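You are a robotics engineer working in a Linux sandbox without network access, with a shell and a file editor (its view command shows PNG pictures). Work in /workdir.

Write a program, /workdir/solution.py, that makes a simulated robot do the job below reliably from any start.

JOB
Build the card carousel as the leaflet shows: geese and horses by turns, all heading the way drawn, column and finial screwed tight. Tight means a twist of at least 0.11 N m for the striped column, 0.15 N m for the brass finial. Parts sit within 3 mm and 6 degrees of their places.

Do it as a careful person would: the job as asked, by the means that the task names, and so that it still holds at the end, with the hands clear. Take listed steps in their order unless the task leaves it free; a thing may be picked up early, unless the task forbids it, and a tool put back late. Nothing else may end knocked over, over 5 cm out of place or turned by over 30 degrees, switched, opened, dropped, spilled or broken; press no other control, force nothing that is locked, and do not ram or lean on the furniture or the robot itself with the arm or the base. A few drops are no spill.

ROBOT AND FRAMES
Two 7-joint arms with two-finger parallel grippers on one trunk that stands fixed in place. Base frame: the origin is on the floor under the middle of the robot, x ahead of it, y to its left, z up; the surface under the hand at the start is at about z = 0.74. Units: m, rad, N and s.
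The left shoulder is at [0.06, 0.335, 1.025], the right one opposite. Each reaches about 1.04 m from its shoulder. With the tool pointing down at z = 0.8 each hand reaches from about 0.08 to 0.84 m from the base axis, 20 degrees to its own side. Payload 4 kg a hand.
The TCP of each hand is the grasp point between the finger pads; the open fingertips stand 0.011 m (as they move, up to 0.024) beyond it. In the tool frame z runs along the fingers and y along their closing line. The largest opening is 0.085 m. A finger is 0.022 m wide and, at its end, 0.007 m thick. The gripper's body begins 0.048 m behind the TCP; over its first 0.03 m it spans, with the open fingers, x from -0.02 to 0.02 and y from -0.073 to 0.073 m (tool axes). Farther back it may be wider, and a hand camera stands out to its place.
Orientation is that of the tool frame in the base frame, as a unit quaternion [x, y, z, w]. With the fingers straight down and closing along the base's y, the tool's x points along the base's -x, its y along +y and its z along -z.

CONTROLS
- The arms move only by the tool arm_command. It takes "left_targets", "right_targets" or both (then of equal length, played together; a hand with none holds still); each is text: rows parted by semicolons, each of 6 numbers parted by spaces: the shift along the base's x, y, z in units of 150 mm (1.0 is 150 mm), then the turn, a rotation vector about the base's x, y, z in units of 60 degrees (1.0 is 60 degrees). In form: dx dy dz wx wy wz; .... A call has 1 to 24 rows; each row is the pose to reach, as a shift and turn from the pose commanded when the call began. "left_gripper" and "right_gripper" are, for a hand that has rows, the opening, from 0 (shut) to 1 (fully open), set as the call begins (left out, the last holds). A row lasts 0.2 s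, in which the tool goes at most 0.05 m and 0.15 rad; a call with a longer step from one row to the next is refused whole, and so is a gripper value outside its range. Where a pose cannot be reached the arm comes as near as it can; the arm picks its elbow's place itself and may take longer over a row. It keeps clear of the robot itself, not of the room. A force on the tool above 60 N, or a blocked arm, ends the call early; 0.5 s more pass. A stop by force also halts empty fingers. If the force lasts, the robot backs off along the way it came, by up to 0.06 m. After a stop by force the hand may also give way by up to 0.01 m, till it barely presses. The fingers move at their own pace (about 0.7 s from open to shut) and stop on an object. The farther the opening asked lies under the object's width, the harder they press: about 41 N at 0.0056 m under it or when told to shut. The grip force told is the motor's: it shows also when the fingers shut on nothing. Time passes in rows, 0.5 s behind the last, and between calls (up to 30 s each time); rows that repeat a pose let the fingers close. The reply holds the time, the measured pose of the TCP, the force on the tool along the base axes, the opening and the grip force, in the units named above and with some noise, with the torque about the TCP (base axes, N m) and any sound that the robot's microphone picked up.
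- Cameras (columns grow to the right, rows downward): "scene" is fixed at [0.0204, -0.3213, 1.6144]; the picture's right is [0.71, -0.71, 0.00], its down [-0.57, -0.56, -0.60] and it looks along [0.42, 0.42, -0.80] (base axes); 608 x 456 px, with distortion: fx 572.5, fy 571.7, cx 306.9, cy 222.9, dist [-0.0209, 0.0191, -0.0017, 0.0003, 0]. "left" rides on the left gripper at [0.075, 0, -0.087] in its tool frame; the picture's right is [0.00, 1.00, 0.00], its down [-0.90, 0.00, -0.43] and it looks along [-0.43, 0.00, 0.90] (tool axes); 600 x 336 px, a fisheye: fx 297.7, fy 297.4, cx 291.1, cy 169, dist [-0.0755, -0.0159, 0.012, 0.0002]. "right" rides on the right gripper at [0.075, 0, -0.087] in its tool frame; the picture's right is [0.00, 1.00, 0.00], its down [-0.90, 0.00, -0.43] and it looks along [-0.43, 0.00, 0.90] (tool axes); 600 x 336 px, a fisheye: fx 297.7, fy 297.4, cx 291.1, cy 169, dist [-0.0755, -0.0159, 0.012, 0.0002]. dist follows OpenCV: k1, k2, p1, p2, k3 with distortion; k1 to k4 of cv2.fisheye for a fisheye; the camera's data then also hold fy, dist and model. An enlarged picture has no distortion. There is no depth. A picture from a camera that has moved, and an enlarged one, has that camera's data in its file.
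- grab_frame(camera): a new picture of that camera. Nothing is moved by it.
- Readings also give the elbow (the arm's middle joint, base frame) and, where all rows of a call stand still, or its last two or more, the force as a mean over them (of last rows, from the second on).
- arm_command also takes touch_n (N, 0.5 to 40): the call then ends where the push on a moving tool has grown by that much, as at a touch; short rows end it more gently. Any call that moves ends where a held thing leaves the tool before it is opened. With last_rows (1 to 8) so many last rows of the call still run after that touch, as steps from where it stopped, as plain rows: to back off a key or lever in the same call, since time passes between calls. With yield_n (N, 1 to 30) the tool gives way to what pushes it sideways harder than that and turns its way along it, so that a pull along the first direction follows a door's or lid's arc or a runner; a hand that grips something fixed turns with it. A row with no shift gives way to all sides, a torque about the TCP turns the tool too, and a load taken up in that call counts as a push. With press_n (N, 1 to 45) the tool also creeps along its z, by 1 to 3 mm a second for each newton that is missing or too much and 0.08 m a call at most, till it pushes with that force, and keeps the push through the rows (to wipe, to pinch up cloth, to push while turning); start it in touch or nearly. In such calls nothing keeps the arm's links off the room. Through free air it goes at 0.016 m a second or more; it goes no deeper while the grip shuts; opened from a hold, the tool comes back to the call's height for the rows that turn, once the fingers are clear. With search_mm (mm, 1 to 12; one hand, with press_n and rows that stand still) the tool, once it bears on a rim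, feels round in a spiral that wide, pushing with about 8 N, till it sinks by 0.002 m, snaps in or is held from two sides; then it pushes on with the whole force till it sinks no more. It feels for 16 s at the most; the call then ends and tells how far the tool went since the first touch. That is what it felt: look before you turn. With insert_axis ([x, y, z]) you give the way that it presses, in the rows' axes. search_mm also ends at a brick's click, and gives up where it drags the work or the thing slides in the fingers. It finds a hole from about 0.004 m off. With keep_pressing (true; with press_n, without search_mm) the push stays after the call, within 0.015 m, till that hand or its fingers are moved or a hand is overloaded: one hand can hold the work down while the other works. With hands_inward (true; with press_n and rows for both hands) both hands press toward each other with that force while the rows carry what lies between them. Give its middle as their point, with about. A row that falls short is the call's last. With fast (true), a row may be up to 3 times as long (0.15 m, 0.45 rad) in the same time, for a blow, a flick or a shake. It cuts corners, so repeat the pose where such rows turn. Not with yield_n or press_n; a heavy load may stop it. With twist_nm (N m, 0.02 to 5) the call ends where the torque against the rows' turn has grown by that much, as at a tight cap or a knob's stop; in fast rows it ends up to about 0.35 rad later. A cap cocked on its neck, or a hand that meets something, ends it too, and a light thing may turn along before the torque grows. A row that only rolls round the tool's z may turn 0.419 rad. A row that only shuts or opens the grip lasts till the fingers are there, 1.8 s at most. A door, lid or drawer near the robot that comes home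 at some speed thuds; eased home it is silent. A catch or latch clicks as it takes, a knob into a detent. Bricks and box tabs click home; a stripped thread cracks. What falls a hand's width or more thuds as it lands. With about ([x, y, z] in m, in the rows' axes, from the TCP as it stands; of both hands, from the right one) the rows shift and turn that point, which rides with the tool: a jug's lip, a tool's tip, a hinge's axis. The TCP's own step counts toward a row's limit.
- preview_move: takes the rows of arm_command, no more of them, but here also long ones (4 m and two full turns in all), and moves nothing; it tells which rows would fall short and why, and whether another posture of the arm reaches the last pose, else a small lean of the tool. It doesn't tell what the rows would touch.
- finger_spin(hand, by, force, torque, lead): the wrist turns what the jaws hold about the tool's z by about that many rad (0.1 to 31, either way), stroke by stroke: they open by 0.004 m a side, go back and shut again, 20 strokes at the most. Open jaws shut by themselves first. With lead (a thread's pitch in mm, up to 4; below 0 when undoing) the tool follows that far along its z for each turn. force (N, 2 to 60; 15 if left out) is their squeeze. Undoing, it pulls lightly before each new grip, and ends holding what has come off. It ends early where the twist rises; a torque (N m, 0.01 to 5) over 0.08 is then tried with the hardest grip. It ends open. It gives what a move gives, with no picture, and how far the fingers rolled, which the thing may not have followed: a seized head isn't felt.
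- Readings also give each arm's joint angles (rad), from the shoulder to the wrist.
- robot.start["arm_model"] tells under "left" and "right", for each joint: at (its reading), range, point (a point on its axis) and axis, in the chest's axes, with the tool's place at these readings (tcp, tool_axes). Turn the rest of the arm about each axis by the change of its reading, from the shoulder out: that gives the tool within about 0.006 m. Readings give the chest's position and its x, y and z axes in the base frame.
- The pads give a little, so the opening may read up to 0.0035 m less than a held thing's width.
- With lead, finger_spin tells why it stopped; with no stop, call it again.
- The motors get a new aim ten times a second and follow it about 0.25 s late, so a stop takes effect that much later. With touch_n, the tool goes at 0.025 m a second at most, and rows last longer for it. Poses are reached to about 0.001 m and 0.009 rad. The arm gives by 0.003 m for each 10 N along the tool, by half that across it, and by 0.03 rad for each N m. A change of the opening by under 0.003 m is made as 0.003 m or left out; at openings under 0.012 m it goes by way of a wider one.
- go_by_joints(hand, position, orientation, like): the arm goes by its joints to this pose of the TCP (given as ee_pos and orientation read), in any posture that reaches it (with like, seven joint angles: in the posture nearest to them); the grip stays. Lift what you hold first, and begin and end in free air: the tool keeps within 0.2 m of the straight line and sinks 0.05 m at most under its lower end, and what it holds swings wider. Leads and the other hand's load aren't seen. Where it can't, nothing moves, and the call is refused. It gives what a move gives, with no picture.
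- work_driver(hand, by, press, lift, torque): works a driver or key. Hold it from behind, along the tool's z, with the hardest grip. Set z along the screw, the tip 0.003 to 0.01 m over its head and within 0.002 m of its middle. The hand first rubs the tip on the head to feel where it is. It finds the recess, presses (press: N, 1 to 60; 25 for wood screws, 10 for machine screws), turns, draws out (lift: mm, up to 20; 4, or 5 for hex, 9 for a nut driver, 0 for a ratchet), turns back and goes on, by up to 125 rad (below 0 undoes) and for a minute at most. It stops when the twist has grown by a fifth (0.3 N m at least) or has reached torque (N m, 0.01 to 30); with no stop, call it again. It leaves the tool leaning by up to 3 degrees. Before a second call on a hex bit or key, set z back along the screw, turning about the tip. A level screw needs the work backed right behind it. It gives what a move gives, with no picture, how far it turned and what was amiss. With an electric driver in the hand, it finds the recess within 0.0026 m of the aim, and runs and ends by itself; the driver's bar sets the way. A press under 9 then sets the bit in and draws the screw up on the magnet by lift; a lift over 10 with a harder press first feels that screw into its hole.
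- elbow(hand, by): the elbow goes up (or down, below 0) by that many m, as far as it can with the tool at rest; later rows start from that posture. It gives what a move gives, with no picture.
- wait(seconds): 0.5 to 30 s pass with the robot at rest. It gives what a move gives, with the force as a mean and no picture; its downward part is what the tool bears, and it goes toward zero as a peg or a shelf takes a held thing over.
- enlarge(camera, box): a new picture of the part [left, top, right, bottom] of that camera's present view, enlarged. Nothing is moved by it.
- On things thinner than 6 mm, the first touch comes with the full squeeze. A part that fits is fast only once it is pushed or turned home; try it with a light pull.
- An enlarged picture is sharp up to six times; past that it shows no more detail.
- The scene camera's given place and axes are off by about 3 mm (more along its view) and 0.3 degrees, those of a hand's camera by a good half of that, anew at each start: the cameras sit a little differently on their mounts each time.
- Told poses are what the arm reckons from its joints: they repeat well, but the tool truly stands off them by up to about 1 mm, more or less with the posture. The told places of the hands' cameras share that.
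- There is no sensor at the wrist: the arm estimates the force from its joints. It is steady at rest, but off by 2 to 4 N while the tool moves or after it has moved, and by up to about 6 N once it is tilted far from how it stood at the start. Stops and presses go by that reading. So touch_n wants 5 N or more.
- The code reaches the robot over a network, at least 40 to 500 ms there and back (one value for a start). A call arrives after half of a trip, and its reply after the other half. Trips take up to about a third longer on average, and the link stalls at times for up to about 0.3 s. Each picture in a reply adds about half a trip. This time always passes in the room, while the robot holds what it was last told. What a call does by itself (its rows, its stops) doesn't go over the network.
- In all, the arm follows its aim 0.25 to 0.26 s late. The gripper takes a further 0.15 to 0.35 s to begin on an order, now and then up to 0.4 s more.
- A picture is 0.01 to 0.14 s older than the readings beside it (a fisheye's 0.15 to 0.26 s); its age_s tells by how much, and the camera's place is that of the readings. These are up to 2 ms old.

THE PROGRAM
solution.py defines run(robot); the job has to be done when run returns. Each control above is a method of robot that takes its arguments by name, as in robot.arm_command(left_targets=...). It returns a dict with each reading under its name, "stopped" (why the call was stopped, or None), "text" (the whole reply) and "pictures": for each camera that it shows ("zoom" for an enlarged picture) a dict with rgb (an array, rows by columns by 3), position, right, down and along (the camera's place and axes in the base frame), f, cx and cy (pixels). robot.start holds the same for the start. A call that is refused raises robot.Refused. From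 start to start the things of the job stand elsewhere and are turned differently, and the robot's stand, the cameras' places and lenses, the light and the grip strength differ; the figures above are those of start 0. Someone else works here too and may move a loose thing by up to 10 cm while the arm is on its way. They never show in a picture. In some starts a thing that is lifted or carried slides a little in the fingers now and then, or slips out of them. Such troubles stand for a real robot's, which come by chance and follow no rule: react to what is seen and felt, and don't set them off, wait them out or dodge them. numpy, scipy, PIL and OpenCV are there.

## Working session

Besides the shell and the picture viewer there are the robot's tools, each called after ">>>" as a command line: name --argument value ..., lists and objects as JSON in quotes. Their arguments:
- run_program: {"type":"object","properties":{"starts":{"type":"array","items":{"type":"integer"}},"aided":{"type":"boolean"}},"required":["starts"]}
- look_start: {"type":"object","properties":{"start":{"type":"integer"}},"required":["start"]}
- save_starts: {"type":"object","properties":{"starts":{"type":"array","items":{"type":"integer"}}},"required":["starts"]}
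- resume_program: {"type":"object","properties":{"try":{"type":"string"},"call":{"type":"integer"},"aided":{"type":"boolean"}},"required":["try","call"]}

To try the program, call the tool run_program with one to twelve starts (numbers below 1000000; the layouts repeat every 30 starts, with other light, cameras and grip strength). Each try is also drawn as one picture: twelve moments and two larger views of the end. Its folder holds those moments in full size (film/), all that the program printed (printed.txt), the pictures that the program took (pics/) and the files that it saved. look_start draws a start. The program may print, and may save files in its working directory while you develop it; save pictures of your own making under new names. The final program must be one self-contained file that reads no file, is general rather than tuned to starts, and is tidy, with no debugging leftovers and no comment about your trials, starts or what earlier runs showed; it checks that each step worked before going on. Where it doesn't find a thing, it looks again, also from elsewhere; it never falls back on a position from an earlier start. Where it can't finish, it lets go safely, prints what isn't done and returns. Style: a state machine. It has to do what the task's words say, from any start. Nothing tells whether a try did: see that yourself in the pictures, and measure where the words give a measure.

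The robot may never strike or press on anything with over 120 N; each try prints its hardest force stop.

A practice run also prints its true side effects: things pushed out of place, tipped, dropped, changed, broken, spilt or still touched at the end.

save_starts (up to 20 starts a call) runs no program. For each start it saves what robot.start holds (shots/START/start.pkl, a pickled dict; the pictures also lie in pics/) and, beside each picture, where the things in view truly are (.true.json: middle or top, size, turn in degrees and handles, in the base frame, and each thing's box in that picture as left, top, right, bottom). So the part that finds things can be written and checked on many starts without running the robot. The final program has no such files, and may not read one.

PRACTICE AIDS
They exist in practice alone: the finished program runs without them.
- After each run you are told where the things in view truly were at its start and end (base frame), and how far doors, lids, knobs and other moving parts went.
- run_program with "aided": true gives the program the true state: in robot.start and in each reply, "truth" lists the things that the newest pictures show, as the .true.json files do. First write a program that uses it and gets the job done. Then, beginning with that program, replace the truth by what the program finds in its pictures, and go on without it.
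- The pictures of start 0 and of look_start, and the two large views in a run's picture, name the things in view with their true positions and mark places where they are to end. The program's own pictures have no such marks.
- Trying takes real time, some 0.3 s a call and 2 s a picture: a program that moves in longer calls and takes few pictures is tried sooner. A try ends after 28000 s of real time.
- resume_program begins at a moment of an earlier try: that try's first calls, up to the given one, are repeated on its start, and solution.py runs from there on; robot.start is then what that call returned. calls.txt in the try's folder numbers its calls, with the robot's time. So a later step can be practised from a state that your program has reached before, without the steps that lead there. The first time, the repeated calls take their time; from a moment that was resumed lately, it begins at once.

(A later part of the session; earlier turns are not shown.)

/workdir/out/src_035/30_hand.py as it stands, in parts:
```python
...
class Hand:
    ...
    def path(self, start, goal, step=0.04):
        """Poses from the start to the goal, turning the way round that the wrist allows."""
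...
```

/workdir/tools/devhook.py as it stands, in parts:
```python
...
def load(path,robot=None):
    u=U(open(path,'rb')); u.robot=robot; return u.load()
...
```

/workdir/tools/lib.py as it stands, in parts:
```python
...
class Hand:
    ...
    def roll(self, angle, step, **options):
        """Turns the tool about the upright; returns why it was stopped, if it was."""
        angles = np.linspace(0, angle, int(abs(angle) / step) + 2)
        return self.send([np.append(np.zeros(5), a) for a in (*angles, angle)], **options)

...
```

```bash
cd /workdir && awk '/left the tool/{f=1} f' runs/083_start119/log.txt | grep "TROUBLE\|plan \|last_look\|fit_freely\|touch_n\|TRUTH\|gripper': 0.0}" | cut -c1-250 | head -70
```

```text
[287 695s] !! TROUBLE the right arm did not get through: stopped in row 8 (right hand): the held thing left the tool; the commanded pose is now the measured one
[308 723s]    TRUTH [([0.401, -0.087, 0.824], -72.0, 4), ([0.512, -0.376, 0.801], -88.0, 0), ([0.459, -0.021, 0.824], 167.0, 0), ([0.512, -0.376, 0.827], -88.0, 0), ([0.512, -0.376, 0.907], -88.0, 0), ([0.486, -0.348, 0.756], -73.0, 83)]
[316 779s]    f083_goose_fit_freely sup 0.88 p [ 534.5 -332.7  749.8] loc [ 0. -0.  0.] rot [ 0. -0. -0.] TRUE d[-1. -0.  1.] tilt 83 yaw -73.0 (est lean 83.6 yaw -74)
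[316 783s]    plan 6.79 w22 o30 right z [-0.35, -0.11, -0.93] x [0.89, 0.28, -0.37]
[319 786s]    f084_goose_last_look sup 0.86 p [ 535.4 -332.5  749.8] loc [ 0.1  0.1 -0.9] rot [-0.  0.  0.] TRUE d[-2. -0.  1.] tilt 83 yaw -73.0 (est lean 83.6 yaw -74)
[321 789s]       r {'touch_n': 10} p [ 525.5 -335.4  784.9] F [-1.9 -1.3  0.3] Tz -0.11 w 30.0 g 0 stopped in row 5 (right hand): the force on the tool changed by as much as was asked; the   
[321 789s] !! TROUBLE the fingers met something on their way down to the goose
[342 821s]    TRUTH [([0.401, -0.087, 0.824], -72.0, 4), ([0.486, -0.348, 0.756], -73.0, 83), ([0.459, -0.021, 0.824], 167.0, 0)]
[350 879s]    f100_goose_fit_freely sup 0.90 p [ 535.4 -332.7  750. ] loc [-0.  0. -0.] rot [-0. -0.  0.] TRUE d[-1. -0.  0.] tilt 83 yaw -73.0 (est lean 83.7 yaw -68)
[350 883s]    plan 7.34 w22 o30 right z [-0.34, -0.12, -0.93] x [-0.89, -0.28, 0.36]
[354 890s]    f101_goose_last_look sup 0.90 p [ 534.6 -332.8  750. ] loc [-0.1 -0.1  0.8] rot [0. 0. 0.] TRUE d[-1. -0.  0.] tilt 83 yaw -73.0 (est lean 83.7 yaw -68)
[356 894s]       r {'touch_n': 10} p [ 525.5 -335.9  785.6] F [ 0.3 -4.1 -3.2] Tz -0.24 w 29.7 g 0 stopped in row 5 (right hand): the force on the tool changed by as much as was asked; the   
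[356 894s] !! TROUBLE the fingers met something on their way down to the goose
[377 923s]    TRUTH [([0.401, -0.087, 0.824], -72.0, 4), ([0.486, -0.348, 0.756], -73.0, 83), ([0.459, -0.021, 0.824], 167.0, 0)]
[387 992s]    f117_goose_fit_freely sup 0.85 p [ 535.4 -332.9  750.1] loc [ 0. -0.  0.] rot [-0. -0.  0.] TRUE d[-1. -0.  0.] tilt 83 yaw -73.0 (est lean 83.8 yaw -72)
[387 996s]    plan 7.38 w22 o30 right z [-0.56, -0.18, -0.81] x [-0.77, -0.24, 0.59]
[390 1000s]    f118_goose_last_look sup 0.83 p [ 534.1 -332.9  750.1] loc [-0.3 -0.1  1.2] rot [0. 0. 0.] TRUE d[-0. -0.  0.] tilt 83 yaw -73.0 (est lean 83.8 yaw -72)
[392 1003s]       r {'touch_n': 10} p [ 532.4 -333.6  783.7] F [ 0.3 -0.5  9.5] Tz -0.15 w 30.8 g 0   
[393 1008s]       r {'touch_n': 5} p [ 533.6 -333.7  782.6] F [ 1.  -2.4 -1.4] Tz -0.32 w 30.5 g 0 stopped in row 4 (right hand): the force on the tool changed by as much as was asked; the   
[394 1010s]       r {'right_gripper': 0.0} p [ 533.3 -333.3  782.1] F [ 0.4 -2.9 -1.5] Tz -0.44 w 0.0 g 20   
[394 1010s] !! TROUBLE the fingers did not close on the goose
[417 1046s]    TRUTH [([0.401, -0.087, 0.824], -72.0, 4), ([0.486, -0.348, 0.756], -73.0, 83), ([0.459, -0.021, 0.824], 167.0, 0)]
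[425 1103s]    f134_goose_fit_freely sup 0.89 p [ 534.6 -332.9  749.7] loc [ 0.  0. -0.] rot [0. 0. 0.] TRUE d[-1. -0.  1.] tilt 83 yaw -73.0 (est lean 83.6 yaw -77)
[425 1108s]    plan 7.23 w22 o30 right z [0.22, 0.08, -0.97] x [0.93, 0.29, 0.24]
[428 1111s]    f135_goose_last_look sup 0.83 p [ 535.4 -332.7  749.7] loc [ 0.1  0.1 -0.8] rot [ 0. -0. -0.] TRUE d[-1. -0.  1.] tilt 83 yaw -73.0 (est lean 83.6 yaw -77)
[430 1116s]       r {'touch_n': 10} p [ 526.1 -337.9  778.5] F [-0.6 -2.9 -0.7] Tz 0.08 w 30.0 g 0 stopped in row 5 (right hand): the force on the tool changed by as much as was asked; the   
[430 1116s] !! TROUBLE the fingers met something on their way down to the goose
[451 1147s]    TRUTH [([0.401, -0.087, 0.824], -72.0, 4), ([0.486, -0.348, 0.756], -73.0, 83), ([0.459, -0.021, 0.824], 167.0, 0)]
[461 1200s]    f151_goose_fit_freely sup 0.88 p [ 535.4 -332.8  750. ] loc [-0. -0. -0.] rot [ 0.  0. -0.] TRUE d[-1. -0.  0.] tilt 83 yaw -73.0 (est lean 83.7 yaw -72)
[461 1203s]    plan 7.21 w22 o30 right z [0.23, 0.07, -0.97] x [-0.93, -0.29, -0.24]
[465 1210s]    f152_goose_last_look sup 0.89 p [ 535.2 -332.7  750. ] loc [-0.2 -0.   0.2] rot [0.  0.1 0. ] TRUE d[-1. -0.  0.] tilt 83 yaw -73.0 (est lean 83.7 yaw -72)
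[467 1214s]       r {'touch_n': 10} p [ 525.5 -336.8  786.7] F [-3.9 -3.2  1.9] Tz 0.07 w 30.5 g 0 stopped in row 5 (right hand): the force on the tool changed by as much as was asked; the   
[467 1214s] !! TROUBLE the fingers met something on their way down to the goose
[488 1245s]    TRUTH [([0.401, -0.087, 0.824], -72.0, 4), ([0.486, -0.348, 0.756], -73.0, 83), ([0.459, -0.021, 0.824], 167.0, 0)]
[496 1294s]    f168_goose_fit_freely sup 0.87 p [ 535.4 -332.7  749.9] loc [-0.  0.  0.] rot [-0. -0. -0.] TRUE d[-1. -0.  1.] tilt 83 yaw -73.0 (est lean 84.0 yaw -65)
[496 1298s]    plan 7.70 w22 o30 right z [-0.56, -0.19, -0.81] x [-0.77, -0.24, 0.59]
[500 1306s]    f169_goose_last_look sup 0.79 p [ 534.1 -333.1  749.9] loc [-0.  -0.1  1.3] rot [0. 0. 0.] TRUE d[-0.  0.  1.] tilt 83 yaw -73.0 (est lean 84.0 yaw -65)
[502 1310s]       r {'touch_n': 10} p [ 531.  -333.9  785.3] F [ 0.6 -2.5 -1.6] Tz -0.27 w 30.5 g 0 stopped in row 5 (right hand): the force on the tool changed by as much as was asked; the   
[502 1310s] !! TROUBLE the fingers met something on their way down to the goose
[523 1340s]    TRUTH [([0.401, -0.087, 0.824], -72.0, 4), ([0.486, -0.348, 0.756], -73.0, 83), ([0.459, -0.021, 0.824], 167.0, 0)]
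[531 1392s]    f185_goose_fit_freely sup 0.80 p [ 534.9 -333.   750.1] loc [-0. -0.  0.] rot [-0.  0. -0.] TRUE d[-1.  0.  0.] tilt 83 yaw -73.0 (est lean 83.7 yaw -74)
[531 1396s]    plan 8.49 w22 o30 right z [-0.35, -0.11, -0.93] x [0.89, 0.28, -0.36]
[534 1399s]    f186_goose_last_look sup 0.87 p [ 535.8 -332.4  750.1] loc [-0.4  0.1 -1. ] rot [-0.  0.  0.] TRUE d[-2. -1.  0.] tilt 83 yaw -73.0 (est lean 83.7 yaw -74)
[536 1403s]       r {'touch_n': 10} p [ 527.4 -334.8  784.1] F [-0.4 -0.1 -1.3] Tz -0.05 w 30.5 g 0 stopped in row 5 (right hand): the force on the tool changed by as much as was asked; the   
[536 1403s] !! TROUBLE the fingers met something on their way down to the goose
[557 1435s]    TRUTH [([0.401, -0.087, 0.824], -72.0, 4), ([0.486, -0.348, 0.756], -73.0, 83), ([0.459, -0.021, 0.824], 167.0, 0)]
[565 1489s]    f202_goose_fit_freely sup 0.87 p [ 535.5 -333.   749.9] loc [-0. -0.  0.] rot [-0.  0. -0.] TRUE d[-2.  0.  1.] tilt 83 yaw -73.0 (est lean 83.7 yaw -77)
[565 1493s]    plan 8.85 w22 o30 right z [-0.11, -0.02, -0.99] x [-0.95, -0.3, 0.11]
[569 1499s]    f203_goose_last_look sup 0.86 p [ 534.7 -332.8  749.9] loc [-0.4 -0.1  0.7] rot [-0.   0.1  0. ] TRUE d[-1. -0.  1.] tilt 83 yaw -73.0 (est lean 83.7 yaw -77)
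[571 1503s]       r {'touch_n': 10} p [ 526.1 -336.2  784. ] F [-2.4 -0.2 -1.7] Tz 0.01 w 29.7 g 0 stopped in row 5 (right hand): the force on the tool changed by as much as was asked; the   
[571 1503s] !! TROUBLE the fingers met something on their way down to the goose
[593 1537s]    TRUTH [([0.401, -0.087, 0.824], -72.0, 4), ([0.486, -0.348, 0.756], -73.0, 83), ([0.459, -0.021, 0.824], 167.0, 0)]
[602 1590s]    f219_goose_fit_freely sup 0.83 p [ 535.5 -332.5  750.8] loc [-0. -0.  0.] rot [-0.  0. -0.] TRUE d[-2. -0. -0.] tilt 83 yaw -73.0 (est lean 84.0 yaw -77)
[602 1595s]    plan 9.37 w22 o30 right z [-0.56, -0.17, -0.81] x [-0.77, -0.25, 0.59]
[606 1600s]    f220_goose_last_look sup 0.81 p [ 533.9 -332.7  750.8] loc [-0.3 -0.2  1.6] rot [-0.   0.1  0. ] TRUE d[ 0. -0. -0.] tilt 83 yaw -73.0 (est lean 84.0 yaw -77)
[608 1604s]       r {'touch_n': 10} p [ 530.7 -334.4  784.1] F [ 0.3 -1.4  0.8] Tz -0.15 w 29.7 g 0 stopped in row 5 (right hand): the force on the tool changed by as much as was asked; the   
[608 1604s] !! TROUBLE the fingers met something on their way down to the goose
```

```bash
cd /workdir && python - <<'E'
import cv2,numpy as np
a=cv2.imread('runs/083_start119/f083_goose_fit_freely.jpg'); b=cv2.imread('runs/083_start119/f084_goose_last_look.jpg'); c=cv2.imread('runs/083_start119/f101_goose_last_look.jpg')
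print(a.shape,b.shape,c.shape)
cv2.imwrite('out/a.png',np.vstack([a,np.hstack([b,c])]))
E
grep "   mat " runs/083_start119/log.txt | cut -c1-400 | tail -11
```

```text
(600, 1200, 3) (600, 600, 3) (600, 600, 3)
[20 35s]    mat [393. -73. 749.] 2 leaflet [ 623. -173.  740.] 4 base [449. -71. 780.]; washer [281.  57. 759.]; deck [307. 175. 762.]; column [483.  57. 814.]; goose [ 515. -377.  801.]; goose [ 513. -303.  801.]; goose [ 431. -229.  801.]; horse [ 511. -227.  801.]; horse [ 433. -303.  801.]; horse [ 441. -375.  801.]; canopy [483. 183. 773.]; finial [ 371. -229.  762.]; flag [ 321. -319.  778.]
[47 93s]    mat [393. -73. 749.] 2 leaflet [ 623. -173.  740.] 4 base [449. -71. 780.]; washer [281.  57. 759.]; deck [307. 177. 762.]; column [483.  57. 814.]; goose [ 513. -303.  801.]; goose [ 515. -375.  801.]; goose [ 431. -227.  801.]; horse [ 509. -225.  801.]; horse [ 441. -375.  801.]; horse [ 433. -303.  801.]; canopy [483. 185. 773.]; finial [ 371. -229.  762.]; flag [ 321. -319.  778.]
[308 743s]    mat [393. -73. 749.] 2 leaflet [ 623. -173.  740.] 4 base [449. -73. 780.]; goose [ 489. -349.  759.]; horse [ 507. -227.  801.]; horse [ 431. -375.  801.]; horse [ 431. -303.  801.]; canopy [479. 183. 773.]; finial [ 367. -229.  762.]; flag [ 321. -321.  778.]
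[342 844s]    mat [393. -73. 749.] 2 leaflet [ 623. -173.  740.] 4 base [451. -75. 780.]; goose [ 487. -345.  759.]; horse [ 509. -225.  801.]; horse [ 437. -301.  801.]; horse [ 439. -357.  801.]; canopy [475. 185. 773.]; finial [ 367. -231.  762.]; flag [ 321. -319.  778.]
[377 951s]    mat [393. -73. 749.] 2 leaflet [ 623. -173.  740.] 4 base [451. -73. 780.]; goose [ 489. -349.  759.]; horse [ 509. -225.  801.]; horse [ 441. -379.  801.]; horse [ 437. -281.  801.]; canopy [479. 183. 773.]; finial [ 369. -227.  762.]; flag [ 321. -319.  778.]
[417 1067s]    mat [393. -73. 749.] 2 leaflet [ 623. -173.  740.] 4 base [449. -73. 780.]; goose [ 489. -347.  759.]; horse [ 509. -225.  801.]; horse [ 435. -379.  801.]; horse [ 431. -303.  801.]; canopy [477. 185. 773.]; finial [ 367. -229.  762.]; flag [ 321. -321.  778.]
[451 1164s]    mat [393. -73. 749.] 2 leaflet [ 623. -173.  740.] 4 base [453. -75. 780.]; goose [ 489. -349.  759.]; horse [ 437. -299.  801.]; horse [ 509. -225.  801.]; horse [ 441. -363.  801.]; canopy [477. 185. 773.]; finial [ 367. -229.  762.]; flag [ 323. -317.  778.]
[488 1261s]    mat [393. -73. 749.] 2 leaflet [ 623. -173.  740.] 4 base [451. -73. 780.]; goose [ 487. -345.  759.]; horse [ 509. -225.  801.]; horse [ 433. -303.  801.]; horse [ 441. -379.  801.]; canopy [477. 185. 773.]; finial [ 365. -229.  762.]; flag [ 321. -319.  778.]
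[523 1360s]    mat [393. -73. 749.] 2 leaflet [ 623. -173.  740.] 4 base [451. -75. 780.]; goose [ 489. -349.  759.]; horse [ 509. -225.  801.]; horse [ 431. -303.  801.]; horse [ 435. -379.  801.]; canopy [479. 183. 773.]; finial [ 367. -229.  762.]; flag [ 321. -321.  778.]
[557 1454s]    mat [393. -73. 749.] 2 leaflet [ 623. -173.  740.] 4 base [451. -75. 780.]; goose [ 489. -345.  759.]; horse [ 511. -225.  801.]; horse [ 435. -379.  801.]; horse [ 437. -297.  801.]; canopy [479. 183. 773.]; finial [ 367. -229.  762.]; flag [ 321. -319.  778.]
[593 1556s]    mat [393. -73. 749.] 2 leaflet [ 623. -173.  740.] 4 base [447. -73. 780.]; goose [ 489. -349.  759.]; horse [ 507. -225.  801.]; horse [ 435. -379.  801.]; horse [ 429. -301.  801.]; canopy [481. 185. 773.]; finial [ 367. -229.  762.]; flag [ 321. -321.  778.]
```

View /workdir/out/a.png

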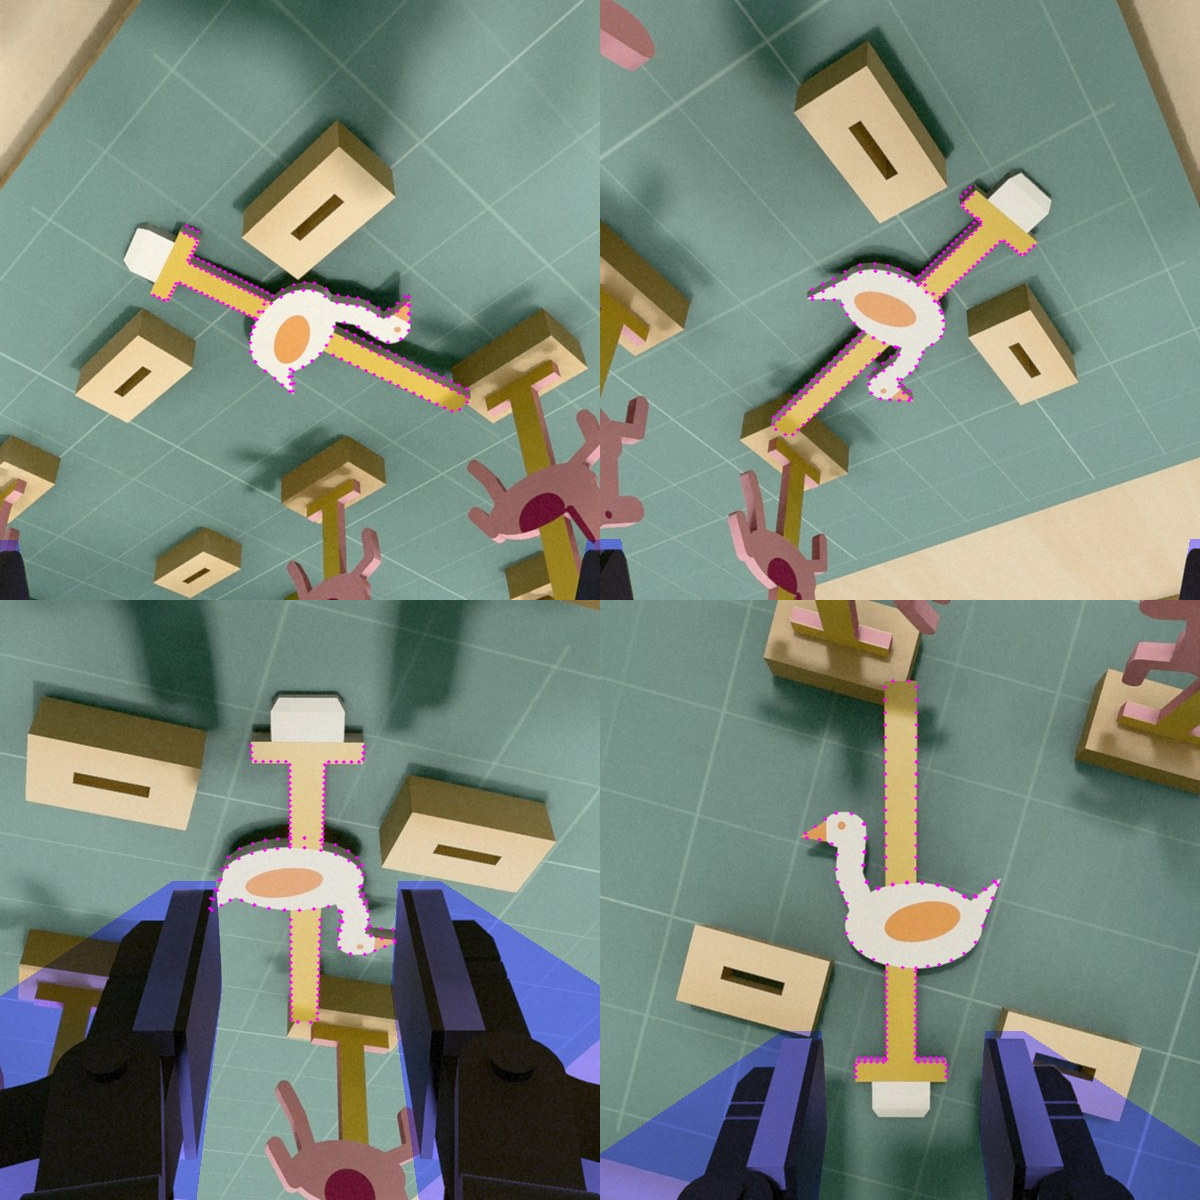

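```bash
cd /workdir; cat tools/cramp.py; echo -----; cat tools/drops.py; echo -----; sed -n 40,80p tools/dry.py; sed -n 20,60p src/00_head.py; cat src/20_shapes.py | sed -n 60,133p; ls runs/083_start119/state_*; grep -n "holders\|HOLDER" src/*.py
```

```text
from offjob import *
rnd=np.random.default_rng(1)
def trial(j,kind,floor_pose):
    room=j.room; part=room.loose(kind)[0]; part.pose=floor_pose; P=j.planner
    direct=(kind.foot or not part.lying) and P.transfer(part,room.places(kind,part.lying))
    return 'D' if direct else 'R' if P.transfer(part,P.way_stations(part)) else '-'
for kind in [KINDS[n] for n in sys.argv[1].split(',')]:
    j=job_of('069_start129/state_1064.pkl'); room=j.room
    k=STEPS.index(kind)+1+(2 if kind is HORSE else 0)
    for p in room.parts[k:]: p.mounted=p.checked=False; p.pose=None
    ways=kind.fallen(5*DEG,(MAT_Z,),kind.falls[0]) if kind.lying_grips else [Pose(MAT_Z*EZ)]
    for lo,hi in ((1,10),(10,20),(20,35),(35,55)):
        out='';t0=time.time()
        while len(out)<int(sys.argv[2]):
            pose=ways[rnd.integers(len(ways))].shifted(room.carousel.p+rnd.uniform(.08,.2)*heading(rnd.uniform(0,6.28)))
            gap=np.linalg.norm((pose.point(kind.surface)-room.carousel.p)[:,:2],axis=1).min()-BASE_RADIUS
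            if lo<gap*1000<hi and room.on_mat(pose.point(kind.surface)).all(): out+=trial(j,kind,pose)
        print(kind.name,lo,hi,out,'%.0fs'%(time.time()-t0),flush=True)
-----
# drops several parts, then saves a survey and close views of each
import devhook
from devhook import *
def run(robot):
    G['stop']=lambda j: j.step>=4 or sum(j.troubles.values())>3
    j=make(robot); j.run(); room=j.room; rnd=np.random.default_rng(int(room.carousel.p[0]*1e6))
    todo=room.loose(GOOSE)[:2]+room.loose(HORSE)[:2]+room.loose(FLAG)+room.loose(FINIAL)
    for k,part in enumerate(todo):
        try:
            j.part=part; j.eyes.examine(part); j.pick(); load=room.load; c=room.carousel.p
            seat=j.planner.place(load.hand,part,load.grip,room.seats(part.kind))[1]
            share=[1,.3,.6,.05,rnd.uniform(.3,1),rnd.uniform(.2,.6)][k]
            p=load.source.p+share*(seat.p-load.source.p); p[2]=max(p[2]+.03,.81) if share==1 else .88+.05*rnd.random()+(.06 if part.kind is FLAG else 0)
            j.pilot.travel(load.hand,Pose(p,(seat if share>.5 else load.source).R).spun(rnd.normal()*.2*(share<1))@load.grip.tool)
            load.hand.send([[.004*i*rnd.choice([1]),0,0,0,0,0] for i in range(1,4)] if share<1 else [np.zeros(6)],**{load.hand.side+'_gripper':load.grip.opening/FULL_OPENING})
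            room.load=None; part.pose=None; log('DROP',part.kind.name,p*1000); load.hand.shift(.08*EZ)
        except Trouble as t: log('!!',t); j.recover(); room.load=None
    j.part=None; j.eyes.overlook()
    pickle.dump([(h.side,v.raw,{k:x for k,x in v.__dict__.items() if k not in('rgb','raw')}) for h,v in j.eyes.views],open('viewsD.pkl','wb'))
    T=list({(t['name'],tuple(t['centre'])):t for L in G['truth'].values() for c,t in L if c>G['calls']-18}.values()); pickle.dump(T,open('truthD.pkl','wb'))
    j.eyes.views=[]; rd=j.link.readings; j.link.readings=None; dump(j,'state_%04d.pkl'%(G['calls']+G['previews'])); j.link.readings=rd; log('DROPPED at',G['calls']+G['previews'])
    for n,t in enumerate(T):
        kind=KINDS.get(t['name'].split()[-1])
        if kind in(GOOSE,HORSE,FLAG,FINIAL) and t['tilt']>8:
            log('   fallen',t); part=Part(WASHER,Pose(t['centre']))
            try: pickle.dump(([freeze(v) for v in j.eyes.from_two_sides(part,kind.size)],t),open('fallen_%d_%s.pkl'%(n,kind.name),'wb'))
            except Trouble as e: log('!!',e)
-----
            if kind is COLUMN and t['tilt']>45: part.pose=Pose(t['centre']).spun(t['yaw']*DEG+flip*np.pi)@LAID@Pose(-kind.middle)
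        if len(g(kind.name))<len(room.loose(kind)): print('missing',kind.name)
    room.holders=[Pose(at_height(p.pose.p,MAT_Z)) for p in room.parts if p.pose and p.kind in (WASHER,GOOSE,HORSE,FLAG)]
    for h in job.hands: put(h,h.rest)
    return job
class V: pass
def views(job,part,size):
    a=job.planner.viewpoint(job.hands,part.middle,size,part)
    if not a: return ' NOVIEW'
    job.pilot.travel(a[1],a[2]); v=V(); v.eye=(a[2]@CAMERA).p
    b=job.planner.viewpoint([a[1]],part.middle,size,part,v)
    if not b: return ' NOVIEW2'
    job.pilot.travel(b[1],b[2]); ang=np.arccos(unit(v.eye-part.middle)@unit((b[2]@CAMERA).p-part.middle))/DEG
    return ' ang%.0f'%ang if ang<30 else ''
def one(n,rng,shift=0*EZ,kinds=STEPS):
    job=setup(n%30,n//30,shift); room,pl=job.room,job.planner; out='%2d'%n; t0=time.process_time()
    for kind in kinds:
        c=[p for p in room.loose(kind) if p.pose]; WORST[0]=0
        if not c: continue
        part=min(c,key=lambda p:level_distance(p.pose.p,room.carousel.p)); out+=' |'+kind.name[:3]
        try:
          for k in range(4):
            out+=views(job,part,kind.size)
            direct=not part.lying and pl.transfer(part,room.seats(kind))
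            places=room.seats(kind) if direct else pl.way_stations(part)
            plan=direct or pl.transfer(part,places)
            if not plan: out+=' NOPLAN'; break
            c,h,grip=plan; job.pilot.travel(h,over(part.pose@grip.tool,grip.opening,part.top)); put(h,(part.pose@grip.tool).shifted(HOVER*EZ)); job.link.readings[h.side+'_width']=grip.width
            place=pl.place(h,part,grip,places)[1]; out+=' %s%.1f'%(h.side[0]+'R'*(kind is COLUMN and grip.width<.01)+'N'*(grip.opening-grip.width<.007),c)
            room.load=Load(h,part,grip,None)
            if direct:
                s=pl.sighting((place@grip.tool).R,at_height(room.carousel.p,kind.mouth))
                if not s: out+=' NOSIGHT'
                else: job.pilot.travel(h,s[1])
                job.pilot.travel(h,(place@grip.tool).shifted((kind.mouth-kind.seat+HOVER)*EZ))
                if kind is FLAG and abs(wrap(place.yaw-room.mat.yaw+np.pi/2))>.01: out+=' off%.0f'%(wrap(place.yaw-room.mat.yaw+np.pi/2)/DEG)
            else: out+='^' if place.lean<1 else '_'; job.pilot.travel(h,(place@grip.tool).shifted(HOVER*EZ))
            part.pose=place; room.load=None; job.link.readings[h.side+'_width']=grip.opening; put(h,over(place@grip.tool,grip.opening,part.top))
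            if direct:
                room.add_to_carousel(part,place)
                if kind.twist and not pl.turning([part],-STROKE-SNUG): out+=' NOTURN'
from scipy.spatial.transform import Rotation

MM = 0.001
DEG = np.pi / 180
EX, EY, EZ = np.eye(3)

# The workplace.
TABLE_Z, MAT_Z = 0.740, 0.749
MAT_HALF = np.array([165, 390]) * MM
LEAFLET_HALF_WIDTH, LEAFLET_LENGTH, LEAFLET_LEAN = 210 * MM, 305 * MM, 30 * DEG
HOLDER_TOP = MAT_Z + 11 * MM

# The kit.
BASE_RADIUS, BASE_HEIGHT, BASE_BEVEL = 76 * MM, 20 * MM, 2 * MM
SHAFT_RADIUS, TIP_RADIUS, SHAFT_BEVEL, SPINDLE_LENGTH, BORE_RADIUS = 4 * MM, 3 * MM, 2 * MM, 43 * MM, 4.5 * MM
WASHER_RADIUS, WASHER_HEIGHT = 16 * MM, 4 * MM
DECK_RADIUS, DECK_HEIGHT, DECK_HUB_RADIUS, DECK_HUB_HEIGHT = 70 * MM, 10 * MM, 15 * MM, 16 * MM
SLOT_CIRCLE, SLOT_LENGTH, SLOT_WIDTH = 52 * MM, 14.6 * MM, 3.3 * MM
COLUMN_RADIUS, COLUMN_HEIGHT, ROD_LENGTH = 15 * MM, 78 * MM, 53 * MM
CANOPY_RADIUS, CANOPY_RIM, CANOPY_HEIGHT = 77.8 * MM, 8 * MM, 48 * MM
CANOPY_HUB_RADIUS, CANOPY_HUB_HEIGHT, CANOPY_SKIRT = 12 * MM, 14 * MM, 5.5 * MM
FINIAL_RADIUS, FINIAL_WAIST, FINIAL_HEIGHT = 12 * MM, 14 * MM, 27 * MM
FINIAL_TOP_RADIUS, FINIAL_BORE = 7 * MM, 2.75 * MM
FIGURE_HEIGHT, FIGURE_THICKNESS, TAB_LENGTH = 91.5 * MM, 3 * MM, 9.6 * MM
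FLAG_RADIUS, FLAG_LENGTH = 2.5 * MM, 57 * MM

# Heights in the finished carousel.
BASE_TOP = MAT_Z + BASE_HEIGHT
SPINDLE_TOP = BASE_TOP + SPINDLE_LENGTH
DECK_TOP = BASE_TOP + WASHER_HEIGHT + DECK_HEIGHT
COLUMN_TOP = DECK_TOP + DECK_HUB_HEIGHT + 0.5 * MM + COLUMN_HEIGHT
ROD_TOP = COLUMN_TOP + ROD_LENGTH
CANOPY_TOP = ROD_TOP - 10.5 * MM
FINIAL_TOP = CANOPY_TOP + FINIAL_HEIGHT
FLAG_DEPTH = 13 * MM
THREAD_LENGTH = 3.5 * MM
UPRIGHT = 2 * DEG  # the greatest lean of a figure that is left as it is

# The robot.
SHOULDER = {"left": np.array([0.06, 0.335, 1.025]), "right": np.array([0.06, -0.335, 1.025])}
UPPER_ARM, FOREARM, WRIST_TO_TCP = 0.4207, 0.3144, 0.3095
def finial_shape(eye):
    top_seen, narrowing = steepness(eye, FINIAL_HEIGHT) > 0.3, FINIAL_RADIUS - FINIAL_TOP_RADIUS
    return np.concatenate([rim(eye, 0, FINIAL_RADIUS, 14, -1), flanks(eye, FINIAL_RADIUS, 0, FINIAL_WAIST, 6),
                           flanks(eye, FINIAL_RADIUS, FINIAL_WAIST, FINIAL_HEIGHT, 6, narrowing),
                           rim(eye, FINIAL_HEIGHT, FINIAL_TOP_RADIUS, 10),
                           circle(FINIAL_HEIGHT, FINIAL_BORE, 12)[:12 * top_seen]])


def in_plane(*corners):
    """Points in the plane of a flat part, from millimetres along its x and z."""
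    return np.array([(x, 0, z) for x, z in corners]) * MM


def card(corners, thickness=3.2 * MM, spacing=2.5 * MM):
    """The shape of a flat piece; its edge runs anticlockwise through the corners, seen from -y."""
    edge = polygon(corners, spacing)

    def shape(eye):
        edge_seen = dot(np.cross(edge[:, 1], -EY), eye - edge[:, 0]) > 0
        return np.concatenate([placed(edge[edge_seen | (eye[1] / face > 1)], Pose(face * EY))
                               for face in (-thickness / 2, thickness / 2)])
    return shape


LOWER_POLE = in_plane((11, 9.6), (11, 14.1), (3.5, 14.1), (3.5, 37))
lower_pole_shape = joined(card(LOWER_POLE, spacing=1.5 * MM), card(LOWER_POLE[::-1] * [-1, 1, 1], spacing=1.5 * MM))
any_seats_shape = joined(*[moved(shape, seat) for shape in (slot_shape, lower_pole_shape) for seat in SEATS])
upper_pole_shape = card(in_plane((3.5, 59), (3.5, 101.1), (-3.5, 101.1), (-3.5, 59)))
GOOSE_BODY = in_plane((-22.9, 58.1), (-19.6, 49.1), (-18.7, 45.1), (-16.3, 41.4), (-10.4, 38.2), (-2.2, 36.9),
                      (5, 38.3), (10.9, 42), (13.3, 46.5), (12.1, 51.2), (15, 58.5), (14.5, 65.2), (17.1, 66.7),
                      (22.9, 67.5), (16, 72.2), (13.4, 73.4), (9, 72), (7.9, 68.8), (8.9, 59.5), (7, 55), (3.6, 56.4),
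                      (-3.1, 57.3), (-10.4, 56.2), (-16.3, 53), (-22.9, 58.1))
HORSE_BODY = in_plane((-20.6, 42.1), (-16.5, 47.6), (-13.8, 44.1), (-20.7, 29.3), (-18.4, 27.3), (-13.3, 35.6),
                      (-10.9, 42.9), (-1.9, 41), (8.1, 43.2), (13.9, 40.2), (13.1, 31.8), (15.2, 30.4), (16.7, 31.7),
                      (17.9, 42.2), (12.1, 45.5), (12.9, 48.7), (12.4, 51.8), (15.3, 60.1), (20.7, 57.9), (23.5, 61.2),
                      (21.6, 64), (13.4, 69), (10, 74.2), (9, 67.4), (7.5, 64.7), (4.7, 56.4), (-2.1, 57.1), (-9, 56.5),
                      (-14.4, 54), (-17.3, 54), (-23.2, 44.3), (-20.6, 42.1))


def tab_shape(eye):
    """The foot of a figure, seen edge on."""
    side = np.sign(eye[0])
    tip = millimetres((5.5, -1.5, 2.5), (5.5, -0.6, 0), (5.5, 0.6, 0), (5.5, 1.5, 2.5)) * [side, 1, 1]
    tip[[0, 3], 0] = 7 * MM * side
    sides = [line(millimetres(11 * side, y, 9.6), millimetres(11 * side, y, 14.1), 5) for y in (-1.6, 1.6)]
    return np.concatenate([polygon(tip, 0.4 * MM)] + sides)


def beyond_tab(eye):
    """Where the sides of a figure seen edge on would run on, past its tab."""
    x = 5.5 * np.sign(eye[0])
    return np.concatenate([line(millimetres(x, y, -1), millimetres(x, y, -5), 5) for y in (-1.5, 1.5)])


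PENNANT = in_plane((2.5, 23.9), (25.5, 31.9), (2.5, 39.9))


def flag_shape(eye):
    pennant = card(PENNANT, thickness=1.2 * MM, spacing=2 * MM)
    return np.concatenate([flanks(eye, FLAG_RADIUS, 13 * MM, FLAG_LENGTH - 2 * MM, 14), pennant(eye),
                           facing_arc(eye, FLAG_LENGTH - MM, FLAG_RADIUS, 8, far=eye[2] > FLAG_LENGTH)])


def flag_foot_shape(eye):
    return np.concatenate([flanks(eye, FLAG_RADIUS, 2 * MM, 20 * MM, 10), facing_arc(eye, 1.5 * MM, FLAG_RADIUS, 12)])


def long_end_shape(eye):
    """The stretch by which the flag's pole is longer below the pennant than above it."""
    return flanks(eye, FLAG_RADIUS, 1.5 * MM, 6 * MM, 10)


def beyond_flag_foot(eye):
    return flanks(eye, FLAG_RADIUS, -6 * MM, -2 * MM, 5)
runs/083_start119/state_0000.pkl
runs/083_start119/state_0038.pkl
runs/083_start119/state_0091.pkl
runs/083_start119/state_0099.pkl
runs/083_start119/state_0109.pkl
runs/083_start119/state_0131.pkl
runs/083_start119/state_0140.pkl
runs/083_start119/state_0150.pkl
runs/083_start119/state_0162.pkl
runs/083_start119/state_0182.pkl
runs/083_start119/state_0192.pkl
runs/083_start119/state_0201.pkl
runs/083_start119/state_0210.pkl
runs/083_start119/state_0232.pkl
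runs/083_start119/state_0281.pkl
runs/083_start119/state_0290.pkl
runs/083_start119/state_0298.pkl
runs/083_start119/state_0308.pkl
runs/083_start119/state_0326.pkl
runs/083_start119/state_0337.pkl
runs/083_start119/state_0346.pkl
runs/083_start119/state_0356.pkl
runs/083_start119/state_0375.pkl
runs/083_start119/state_0392.pkl
runs/083_start119/state_0402.pkl
runs/083_start119/state_0410.pkl
runs/083_start119/state_0419.pkl
runs/083_start119/state_0424.pkl
runs/083_start119/state_0426.pkl
runs/083_start119/state_0471.pkl
runs/083_start119/state_0479.pkl
runs/083_start119/state_0487.pkl
runs/083_start119/state_0488.pkl
runs/083_start119/state_0534.pkl
runs/083_start119/state_0542.pkl
runs/083_start119/state_0551.pkl
runs/083_start119/state_0552.pkl
runs/083_start119/state_0598.pkl
runs/083_start119/state_0608.pkl
runs/083_start119/state_0618.pkl
runs/083_start119/state_0620.pkl
runs/083_start119/state_0667.pkl
runs/083_start119/state_0675.pkl
runs/083_start119/state_0683.pkl
runs/083_start119/state_0684.pkl
runs/083_start119/state_0731.pkl
runs/083_start119/state_0740.pkl
runs/083_start119/state_0749.pkl
runs/083_start119/state_0750.pkl
runs/083_start119/state_0796.pkl
runs/083_start119/state_0804.pkl
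runs/083_start119/state_0813.pkl
runs/083_start119/state_0814.pkl
runs/083_start119/state_0860.pkl
runs/083_start119/state_0868.pkl
runs/083_start119/state_0876.pkl
runs/083_start119/state_0877.pkl
runs/083_start119/state_0923.pkl
runs/083_start119/state_0931.pkl
runs/083_start119/state_0940.pkl
runs/083_start119/state_0941.pkl
runs/083_start119/state_0989.pkl
runs/083_start119/state_0997.pkl
src/00_head.py:30:HOLDER_TOP = MAT_Z + 11 * MM
src/25_kinds.py:189:        rests=(HOLDER_TOP - TAB_LENGTH,), period=2 * np.pi, falls=(ON_A_FACE, ON_AN_EDGE, LEANING),
src/35_room.py:30:HOLDER = Prism(0, 13 * MM, 11 * MM)
src/35_room.py:102:        self.holders = []
src/35_room.py:150:        solids += [(holder, HOLDER) for holder in self.holders if HOLDER_TOP > low[2]]
src/35_room.py:180:        if not self.holders:
src/35_room.py:181:            self.holders = [Pose(at_height(part.pose.p, MAT_Z)) for part in self.parts
src/35_room.py:252:        return self.over_floor(points) > HOLDER.high + 4 * MM and self.gap(points, [part]) > 10 * MM
src/50_job.py:94:        self.calibrated, self.room.mat, self.room.holders = True, None, []
```

```bash
cd /workdir && cat tools/offjob.py; sed -n 1,60p src/10_vision.py; sed -n 95,198p src/00_head.py | grep -n "def \|class " ; python - <<'E'
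import cv2,numpy as np,glob
fs=[sorted(glob.glob('runs/082_start124/f*_%s_fit_freely.jpg'%k)) for k in ('washer','flag')]
print(fs)
cv2.imwrite('out/a.png',cv2.resize(np.vstack([cv2.imread(fs[0][0]),cv2.imread(fs[1][1])]),None,fx=.75,fy=.75))
E
```

```text
# loads a saved state for offline planning (previews stubbed)
import sys,os; sys.path.insert(0,'/workdir/tools'); os.chdir('/workdir')
from dry import *
KINDS={k.name:k for k in [BASE]+STEPS}
np.set_printoptions(precision=1,suppress=True,linewidth=200)
class U(pickle.Unpickler):
    def persistent_load(s,i): return KINDS[i[1]] if i[0]=='kind' else Robot(0)
def job_of(path):
    j=U(open('runs/'+path,'rb')).load(); j.link.readings=Robot(0).start
    for h in j.hands: put(h,h.rest)
    return j


# ---------------------------------------------------------------- pictures

def through_fisheye(local, distortion):
    """Where points in a fisheye camera's axes are seen, in focal lengths from the picture's middle."""
    angle = np.minimum(np.arctan2(np.hypot(local[..., 0], local[..., 1]), local[..., 2]), 1.4)
    bent = angle * np.polyval(np.append(distortion[::-1], 1), angle ** 2)
    return bent[..., None] * unit(local[..., :2] + 1e-9)


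class View:
    """A picture of a hand's camera, whole (a fisheye) or enlarged, with the poses of camera and tool."""

    def __init__(self, picture, mount_error):
        self.rgb = picture["rgb"].astype(np.float32)
        axes = np.array([picture["right"], picture["down"], picture["along"]]).T
        self.told = Pose(picture["position"], Rotation.from_matrix(axes).as_matrix())
        self.tool = self.told @ CAMERA.inverse()
        self.f = picture["f"]
        self.middle = np.array([picture["cx"], picture["cy"]])
        self.fisheye = picture["dist"] if picture.get("model") == "fisheye" else None
        self.set_mount(mount_error)

    def set_mount(self, mount_error):
        self.camera = self.told.nudged(mount_error)
        self.eye = self.camera.p

    def project(self, points):
        local = (np.asarray(points) - self.eye) @ self.camera.R
        if self.fisheye is not None:
            return self.f * through_fisheye(local, self.fisheye) + self.middle
        return self.f * local[..., :2] / np.maximum(local[..., 2:], 1e-3) + self.middle

    def pixels_per_metre(self, point):
        return self.f / max((point - self.eye) @ self.camera.R[:, 2], 1e-3)

    def sample(self, pixels, image=None):
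        """The values at these pixels; NaN outside the picture."""
        image = self.rgb if image is None else image
        flat = np.asarray(pixels, np.float32).reshape(-1, 2)
        padded = np.pad(flat, ((0, -len(flat) % 1024), (0, 0))).reshape(-1, 1024, 2)
        values = cv2.remap(image, padded, None, cv2.INTER_LINEAR, borderValue=(np.nan,) * 4)
        return values.reshape((-1,) + image.shape[2:])[:len(flat)].reshape(np.shape(pixels)[:-1] + image.shape[2:])

    def colours(self, points):
        return self.sample(self.project(points))

    def blind(self, points):
        """Takes out of the picture what lies behind the body that these points span."""
        ahead = points[(points - self.eye) @ self.camera.R[:, 2] > 10 * MM]
        hidden = np.zeros(self.rgb.shape[:2], np.uint8)
        if len(ahead) > 2:
            cv2.fillConvexPoly(hidden, cv2.convexHull(self.project(ahead).astype(np.int32)), 1)
        self.rgb[hidden > 0] = np.nan


# ---------------------------------------------------------------- outlines
# An outline is an array (n, 2, 3): points on the edges of a part, each with its edge's direction.
# A shape is a function that gives a part's outline as an eye sees it, both in the part's frame.
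3:def at_height(point, z):
7:def level_distance(a, b):
11:def turn(vector):
16:def turn_vector(matrix):
20:def turn_onto(a, b):
27:def turns(vectors):
31:def turn_between(a, b):
35:def tool_axes(yaw, tilt=0.0):
40:def millimetres(*values):
44:def degrees(start, stop, step):
48:class Pose:
51:    def __init__(self, p=(0, 0, 0), R=np.eye(3)):
55:    def stack(poses):
59:    def __getitem__(self, index):
62:    def __matmul__(self, other):
65:    def point(self, local):
68:    def inverse(self):
72:    def shifted(self, by):
75:    def turned(self, vector, pivot):
79:    def nudged(self, six):
83:    def spun(self, angle):
87:    def erect(self):
92:    def lean(self):
96:    def toppled(self):
100:    def yaw(self):
[['runs/082_start124/f014_washer_fit_freely.jpg', 'runs/082_start124/f022_washer_fit_freely.jpg'], ['runs/082_start124/f195_flag_fit_freely.jpg', 'runs/082_start124/f203_flag_fit_freely.jpg', 'runs/082_start124/f211_flag_fit_freely.jpg']]
```

View /workdir/out/a.png

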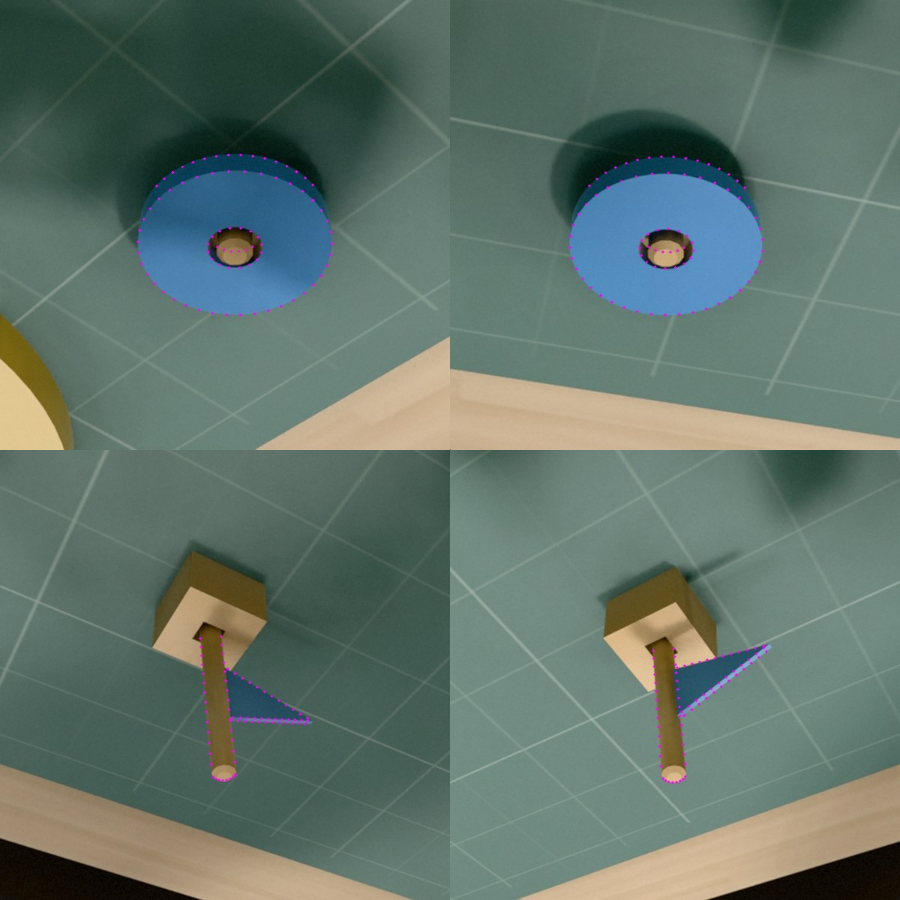

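```bash
cd /workdir && python - <<'E'
import sys,pickle; sys.path.insert(0,'tools')
from lib import *
np.set_printoptions(precision=1,suppress=True)
def back(v,u,z):
    d=v.camera.R@np.append((np.array(u)-v.middle)/v.f,1); return v.eye+d*(z-v.eye[2])/d[2]
V=pickle.load(open('runs/083_start119/f083_goose_fit_freely.pkl','rb'))[0]
for z in (.759,.760,.761):
  for v,us in ((V[0],[(242,235),(338,150),(395,193),(298,279)]),(V[1],[(193,113),(269,80),(348,186),(281,223)]),(V[0],[(76,389),(146,329),(195,360),(127,423)]),(V[1],[(367,333),(430,309),(477,383),(420,405)])):
    P=np.array([back(v,u,z) for u in us])*1000; print(z,P.mean(0),np.linalg.norm(P-np.roll(P,1,0),axis=1))
V=pickle.load(open('runs/082_start124/f203_flag_fit_freely.pkl','rb'))[0]
for z in (.759,.761,.763):
  for v,us in ((V[0],[(190,137),(267,172),(230,226),(152,196)]),(V[1],[(153,186),(226,152),(267,204),(196,241)])):
    P=np.array([back(v,np.array(u)/.75,z) for u in us])*1000; print(z,P.mean(0),np.linalg.norm(P-np.roll(P,1,0),axis=1))
E
```

```text
Traceback (most recent call last):
  File "<stdin>", line 6, in <module>
FileNotFoundError: [Errno 2] No such file or directory: 'runs/083_start119/f083_goose_fit_freely.pkl'
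```

```bash
cd /workdir && python - <<'E'
import sys,pickle,glob; sys.path.insert(0,'tools')
from lib import *
np.set_printoptions(precision=1,suppress=True)
def back(v,u,z):
    d=v.camera.R@np.append((np.array(u)-v.middle)/v.f,1); return v.eye+d*(z-v.eye[2])/d[2]
V=pickle.load(open(glob.glob('runs/083_start119/f08[012]_goose*.pkl')[0],'rb'))[0]
for z in (.759,.760,.761):
  for v,us in ((V[0],[(242,235),(338,150),(395,193),(298,279)]),(V[1],[(193,113),(269,80),(348,186),(281,223)]),(V[0],[(76,389),(146,329),(195,360),(127,423)]),(V[1],[(367,333),(430,309),(477,383),(420,405)])):
    P=np.array([back(v,u,z) for u in us])*1000; print(z,P.mean(0),np.linalg.norm(P-np.roll(P,1,0),axis=1))
V=pickle.load(open('runs/082_start124/f202_flag_fit_best.pkl','rb'))[0]
for z in (.759,.761,.763):
  for v,us in ((V[0],[(190,137),(267,172),(230,226),(152,196)]),(V[1],[(153,186),(226,152),(267,204),(196,241)])):
    P=np.array([back(v,np.array(u)/.75,z) for u in us])*1000; print(z,P.mean(0),np.linalg.norm(P-np.roll(P,1,0),axis=1))
E
```

```text
0.759 [456.9 -79.8 759. ] [37.4 62.9 35.  65.8]
0.759 [ 470.7 -103.5  759. ] [64.3 37.4 59.1 37.6]
0.759 [360.5  26.9 759. ] [37.1 63.7 32.8 66.7]
0.759 [359.8 -15.2 759. ] [61.7 36.8 59.8 35.9]
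0.76 [457.2 -79.7 760. ] [37.3 62.7 34.8 65.6]
0.76 [ 470.7 -103.7  760. ] [64.1 37.3 59.  37.5]
0.76 [361.2  26.6 760. ] [37.  63.5 32.7 66.5]
0.76 [360.2 -15.7 760. ] [61.5 36.7 59.6 35.8]
0.761 [457.6 -79.7 761. ] [37.2 62.5 34.7 65.4]
0.761 [ 470.7 -104.   761. ] [63.9 37.2 58.8 37.3]
0.761 [361.8  26.3 761. ] [36.8 63.3 32.6 66.3]
0.761 [360.5 -16.3 761. ] [61.3 36.6 59.4 35.7]
0.759 [ 329.3 -361.   759. ] [19.9 20.7 19.2 21.6]
0.759 [ 329.6 -358.1  759. ] [20.4 20.3 18.5 21.8]
0.761 [ 330.7 -360.2  761. ] [19.6 20.4 19.  21.3]
0.761 [ 331. -359.  761.] [20.2 20.  18.3 21.5]
0.763 [ 332.1 -359.5  763. ] [19.4 20.2 18.7 21.1]
0.763 [ 332.4 -359.9  763. ] [19.9 19.8 18.  21.2]
```

```bash
cd /workdir && ls runs/083_start119/f08[0-3]*; python - <<'E'
import sys,pickle,glob; sys.path.insert(0,'tools')
from lib import *
np.set_printoptions(precision=1,suppress=True)
def back(v,u,z):
    d=v.camera.R@np.append((np.array(u)-v.middle)/v.f,1); return v.eye+d*(z-v.eye[2])/d[2]
V=pickle.load(open(glob.glob('runs/083_start119/f082_goose*.pkl')[0],'rb'))[0]
for z in (.759,.760,.761):
  for v,us in ((V[0],[(242,235),(338,150),(395,193),(298,279)]),(V[1],[(193,113),(269,80),(348,186),(281,223)]),(V[0],[(76,389),(146,329),(195,360),(127,423)]),(V[1],[(367,333),(430,309),(477,383),(420,405)])):
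    P=np.array([back(v,u,z) for u in us])*1000; print(z,P.mean(0),np.linalg.norm(P-np.roll(P,1,0),axis=1))
E
```

```text
runs/083_start119/f080_goose_in_its_seat.jpg
runs/083_start119/f080_goose_in_its_seat.pkl
runs/083_start119/f081_goose_in_its_seat.jpg
runs/083_start119/f081_goose_in_its_seat.pkl
runs/083_start119/f082_goose_fit_best.jpg
runs/083_start119/f082_goose_fit_best.pkl
runs/083_start119/f083_goose_fit_freely.jpg
0.759 [ 512.  -375.4  759. ] [18.5 30.8 16.8 32.7]
0.759 [ 509.5 -301.8  759. ] [32.2 17.3 29.4 18. ]
0.759 [ 509.8 -302.4  759. ] [19.2 33.  16.4 35.3]
0.759 [ 512.3 -375.6  759. ] [33.6 17.8 32.5 17.8]
0.76 [ 512.5 -375.9  760. ] [18.4 30.6 16.7 32.5]
0.76 [ 509.8 -301.3  760. ] [31.9 17.2 29.2 17.8]
0.76 [ 510.3 -303.4  760. ] [19.1 32.8 16.3 35.1]
0.76 [ 512.6 -374.6  760. ] [33.4 17.7 32.2 17.7]
0.761 [ 513.  -376.4  761. ] [18.3 30.4 16.6 32.2]
0.761 [ 510.1 -300.8  761. ] [31.7 17.1 29.  17.7]
0.761 [ 510.8 -304.3  761. ] [19.  32.6 16.2 34.9]
0.761 [ 512.9 -373.6  761. ] [33.1 17.5 32.  17.5]
```

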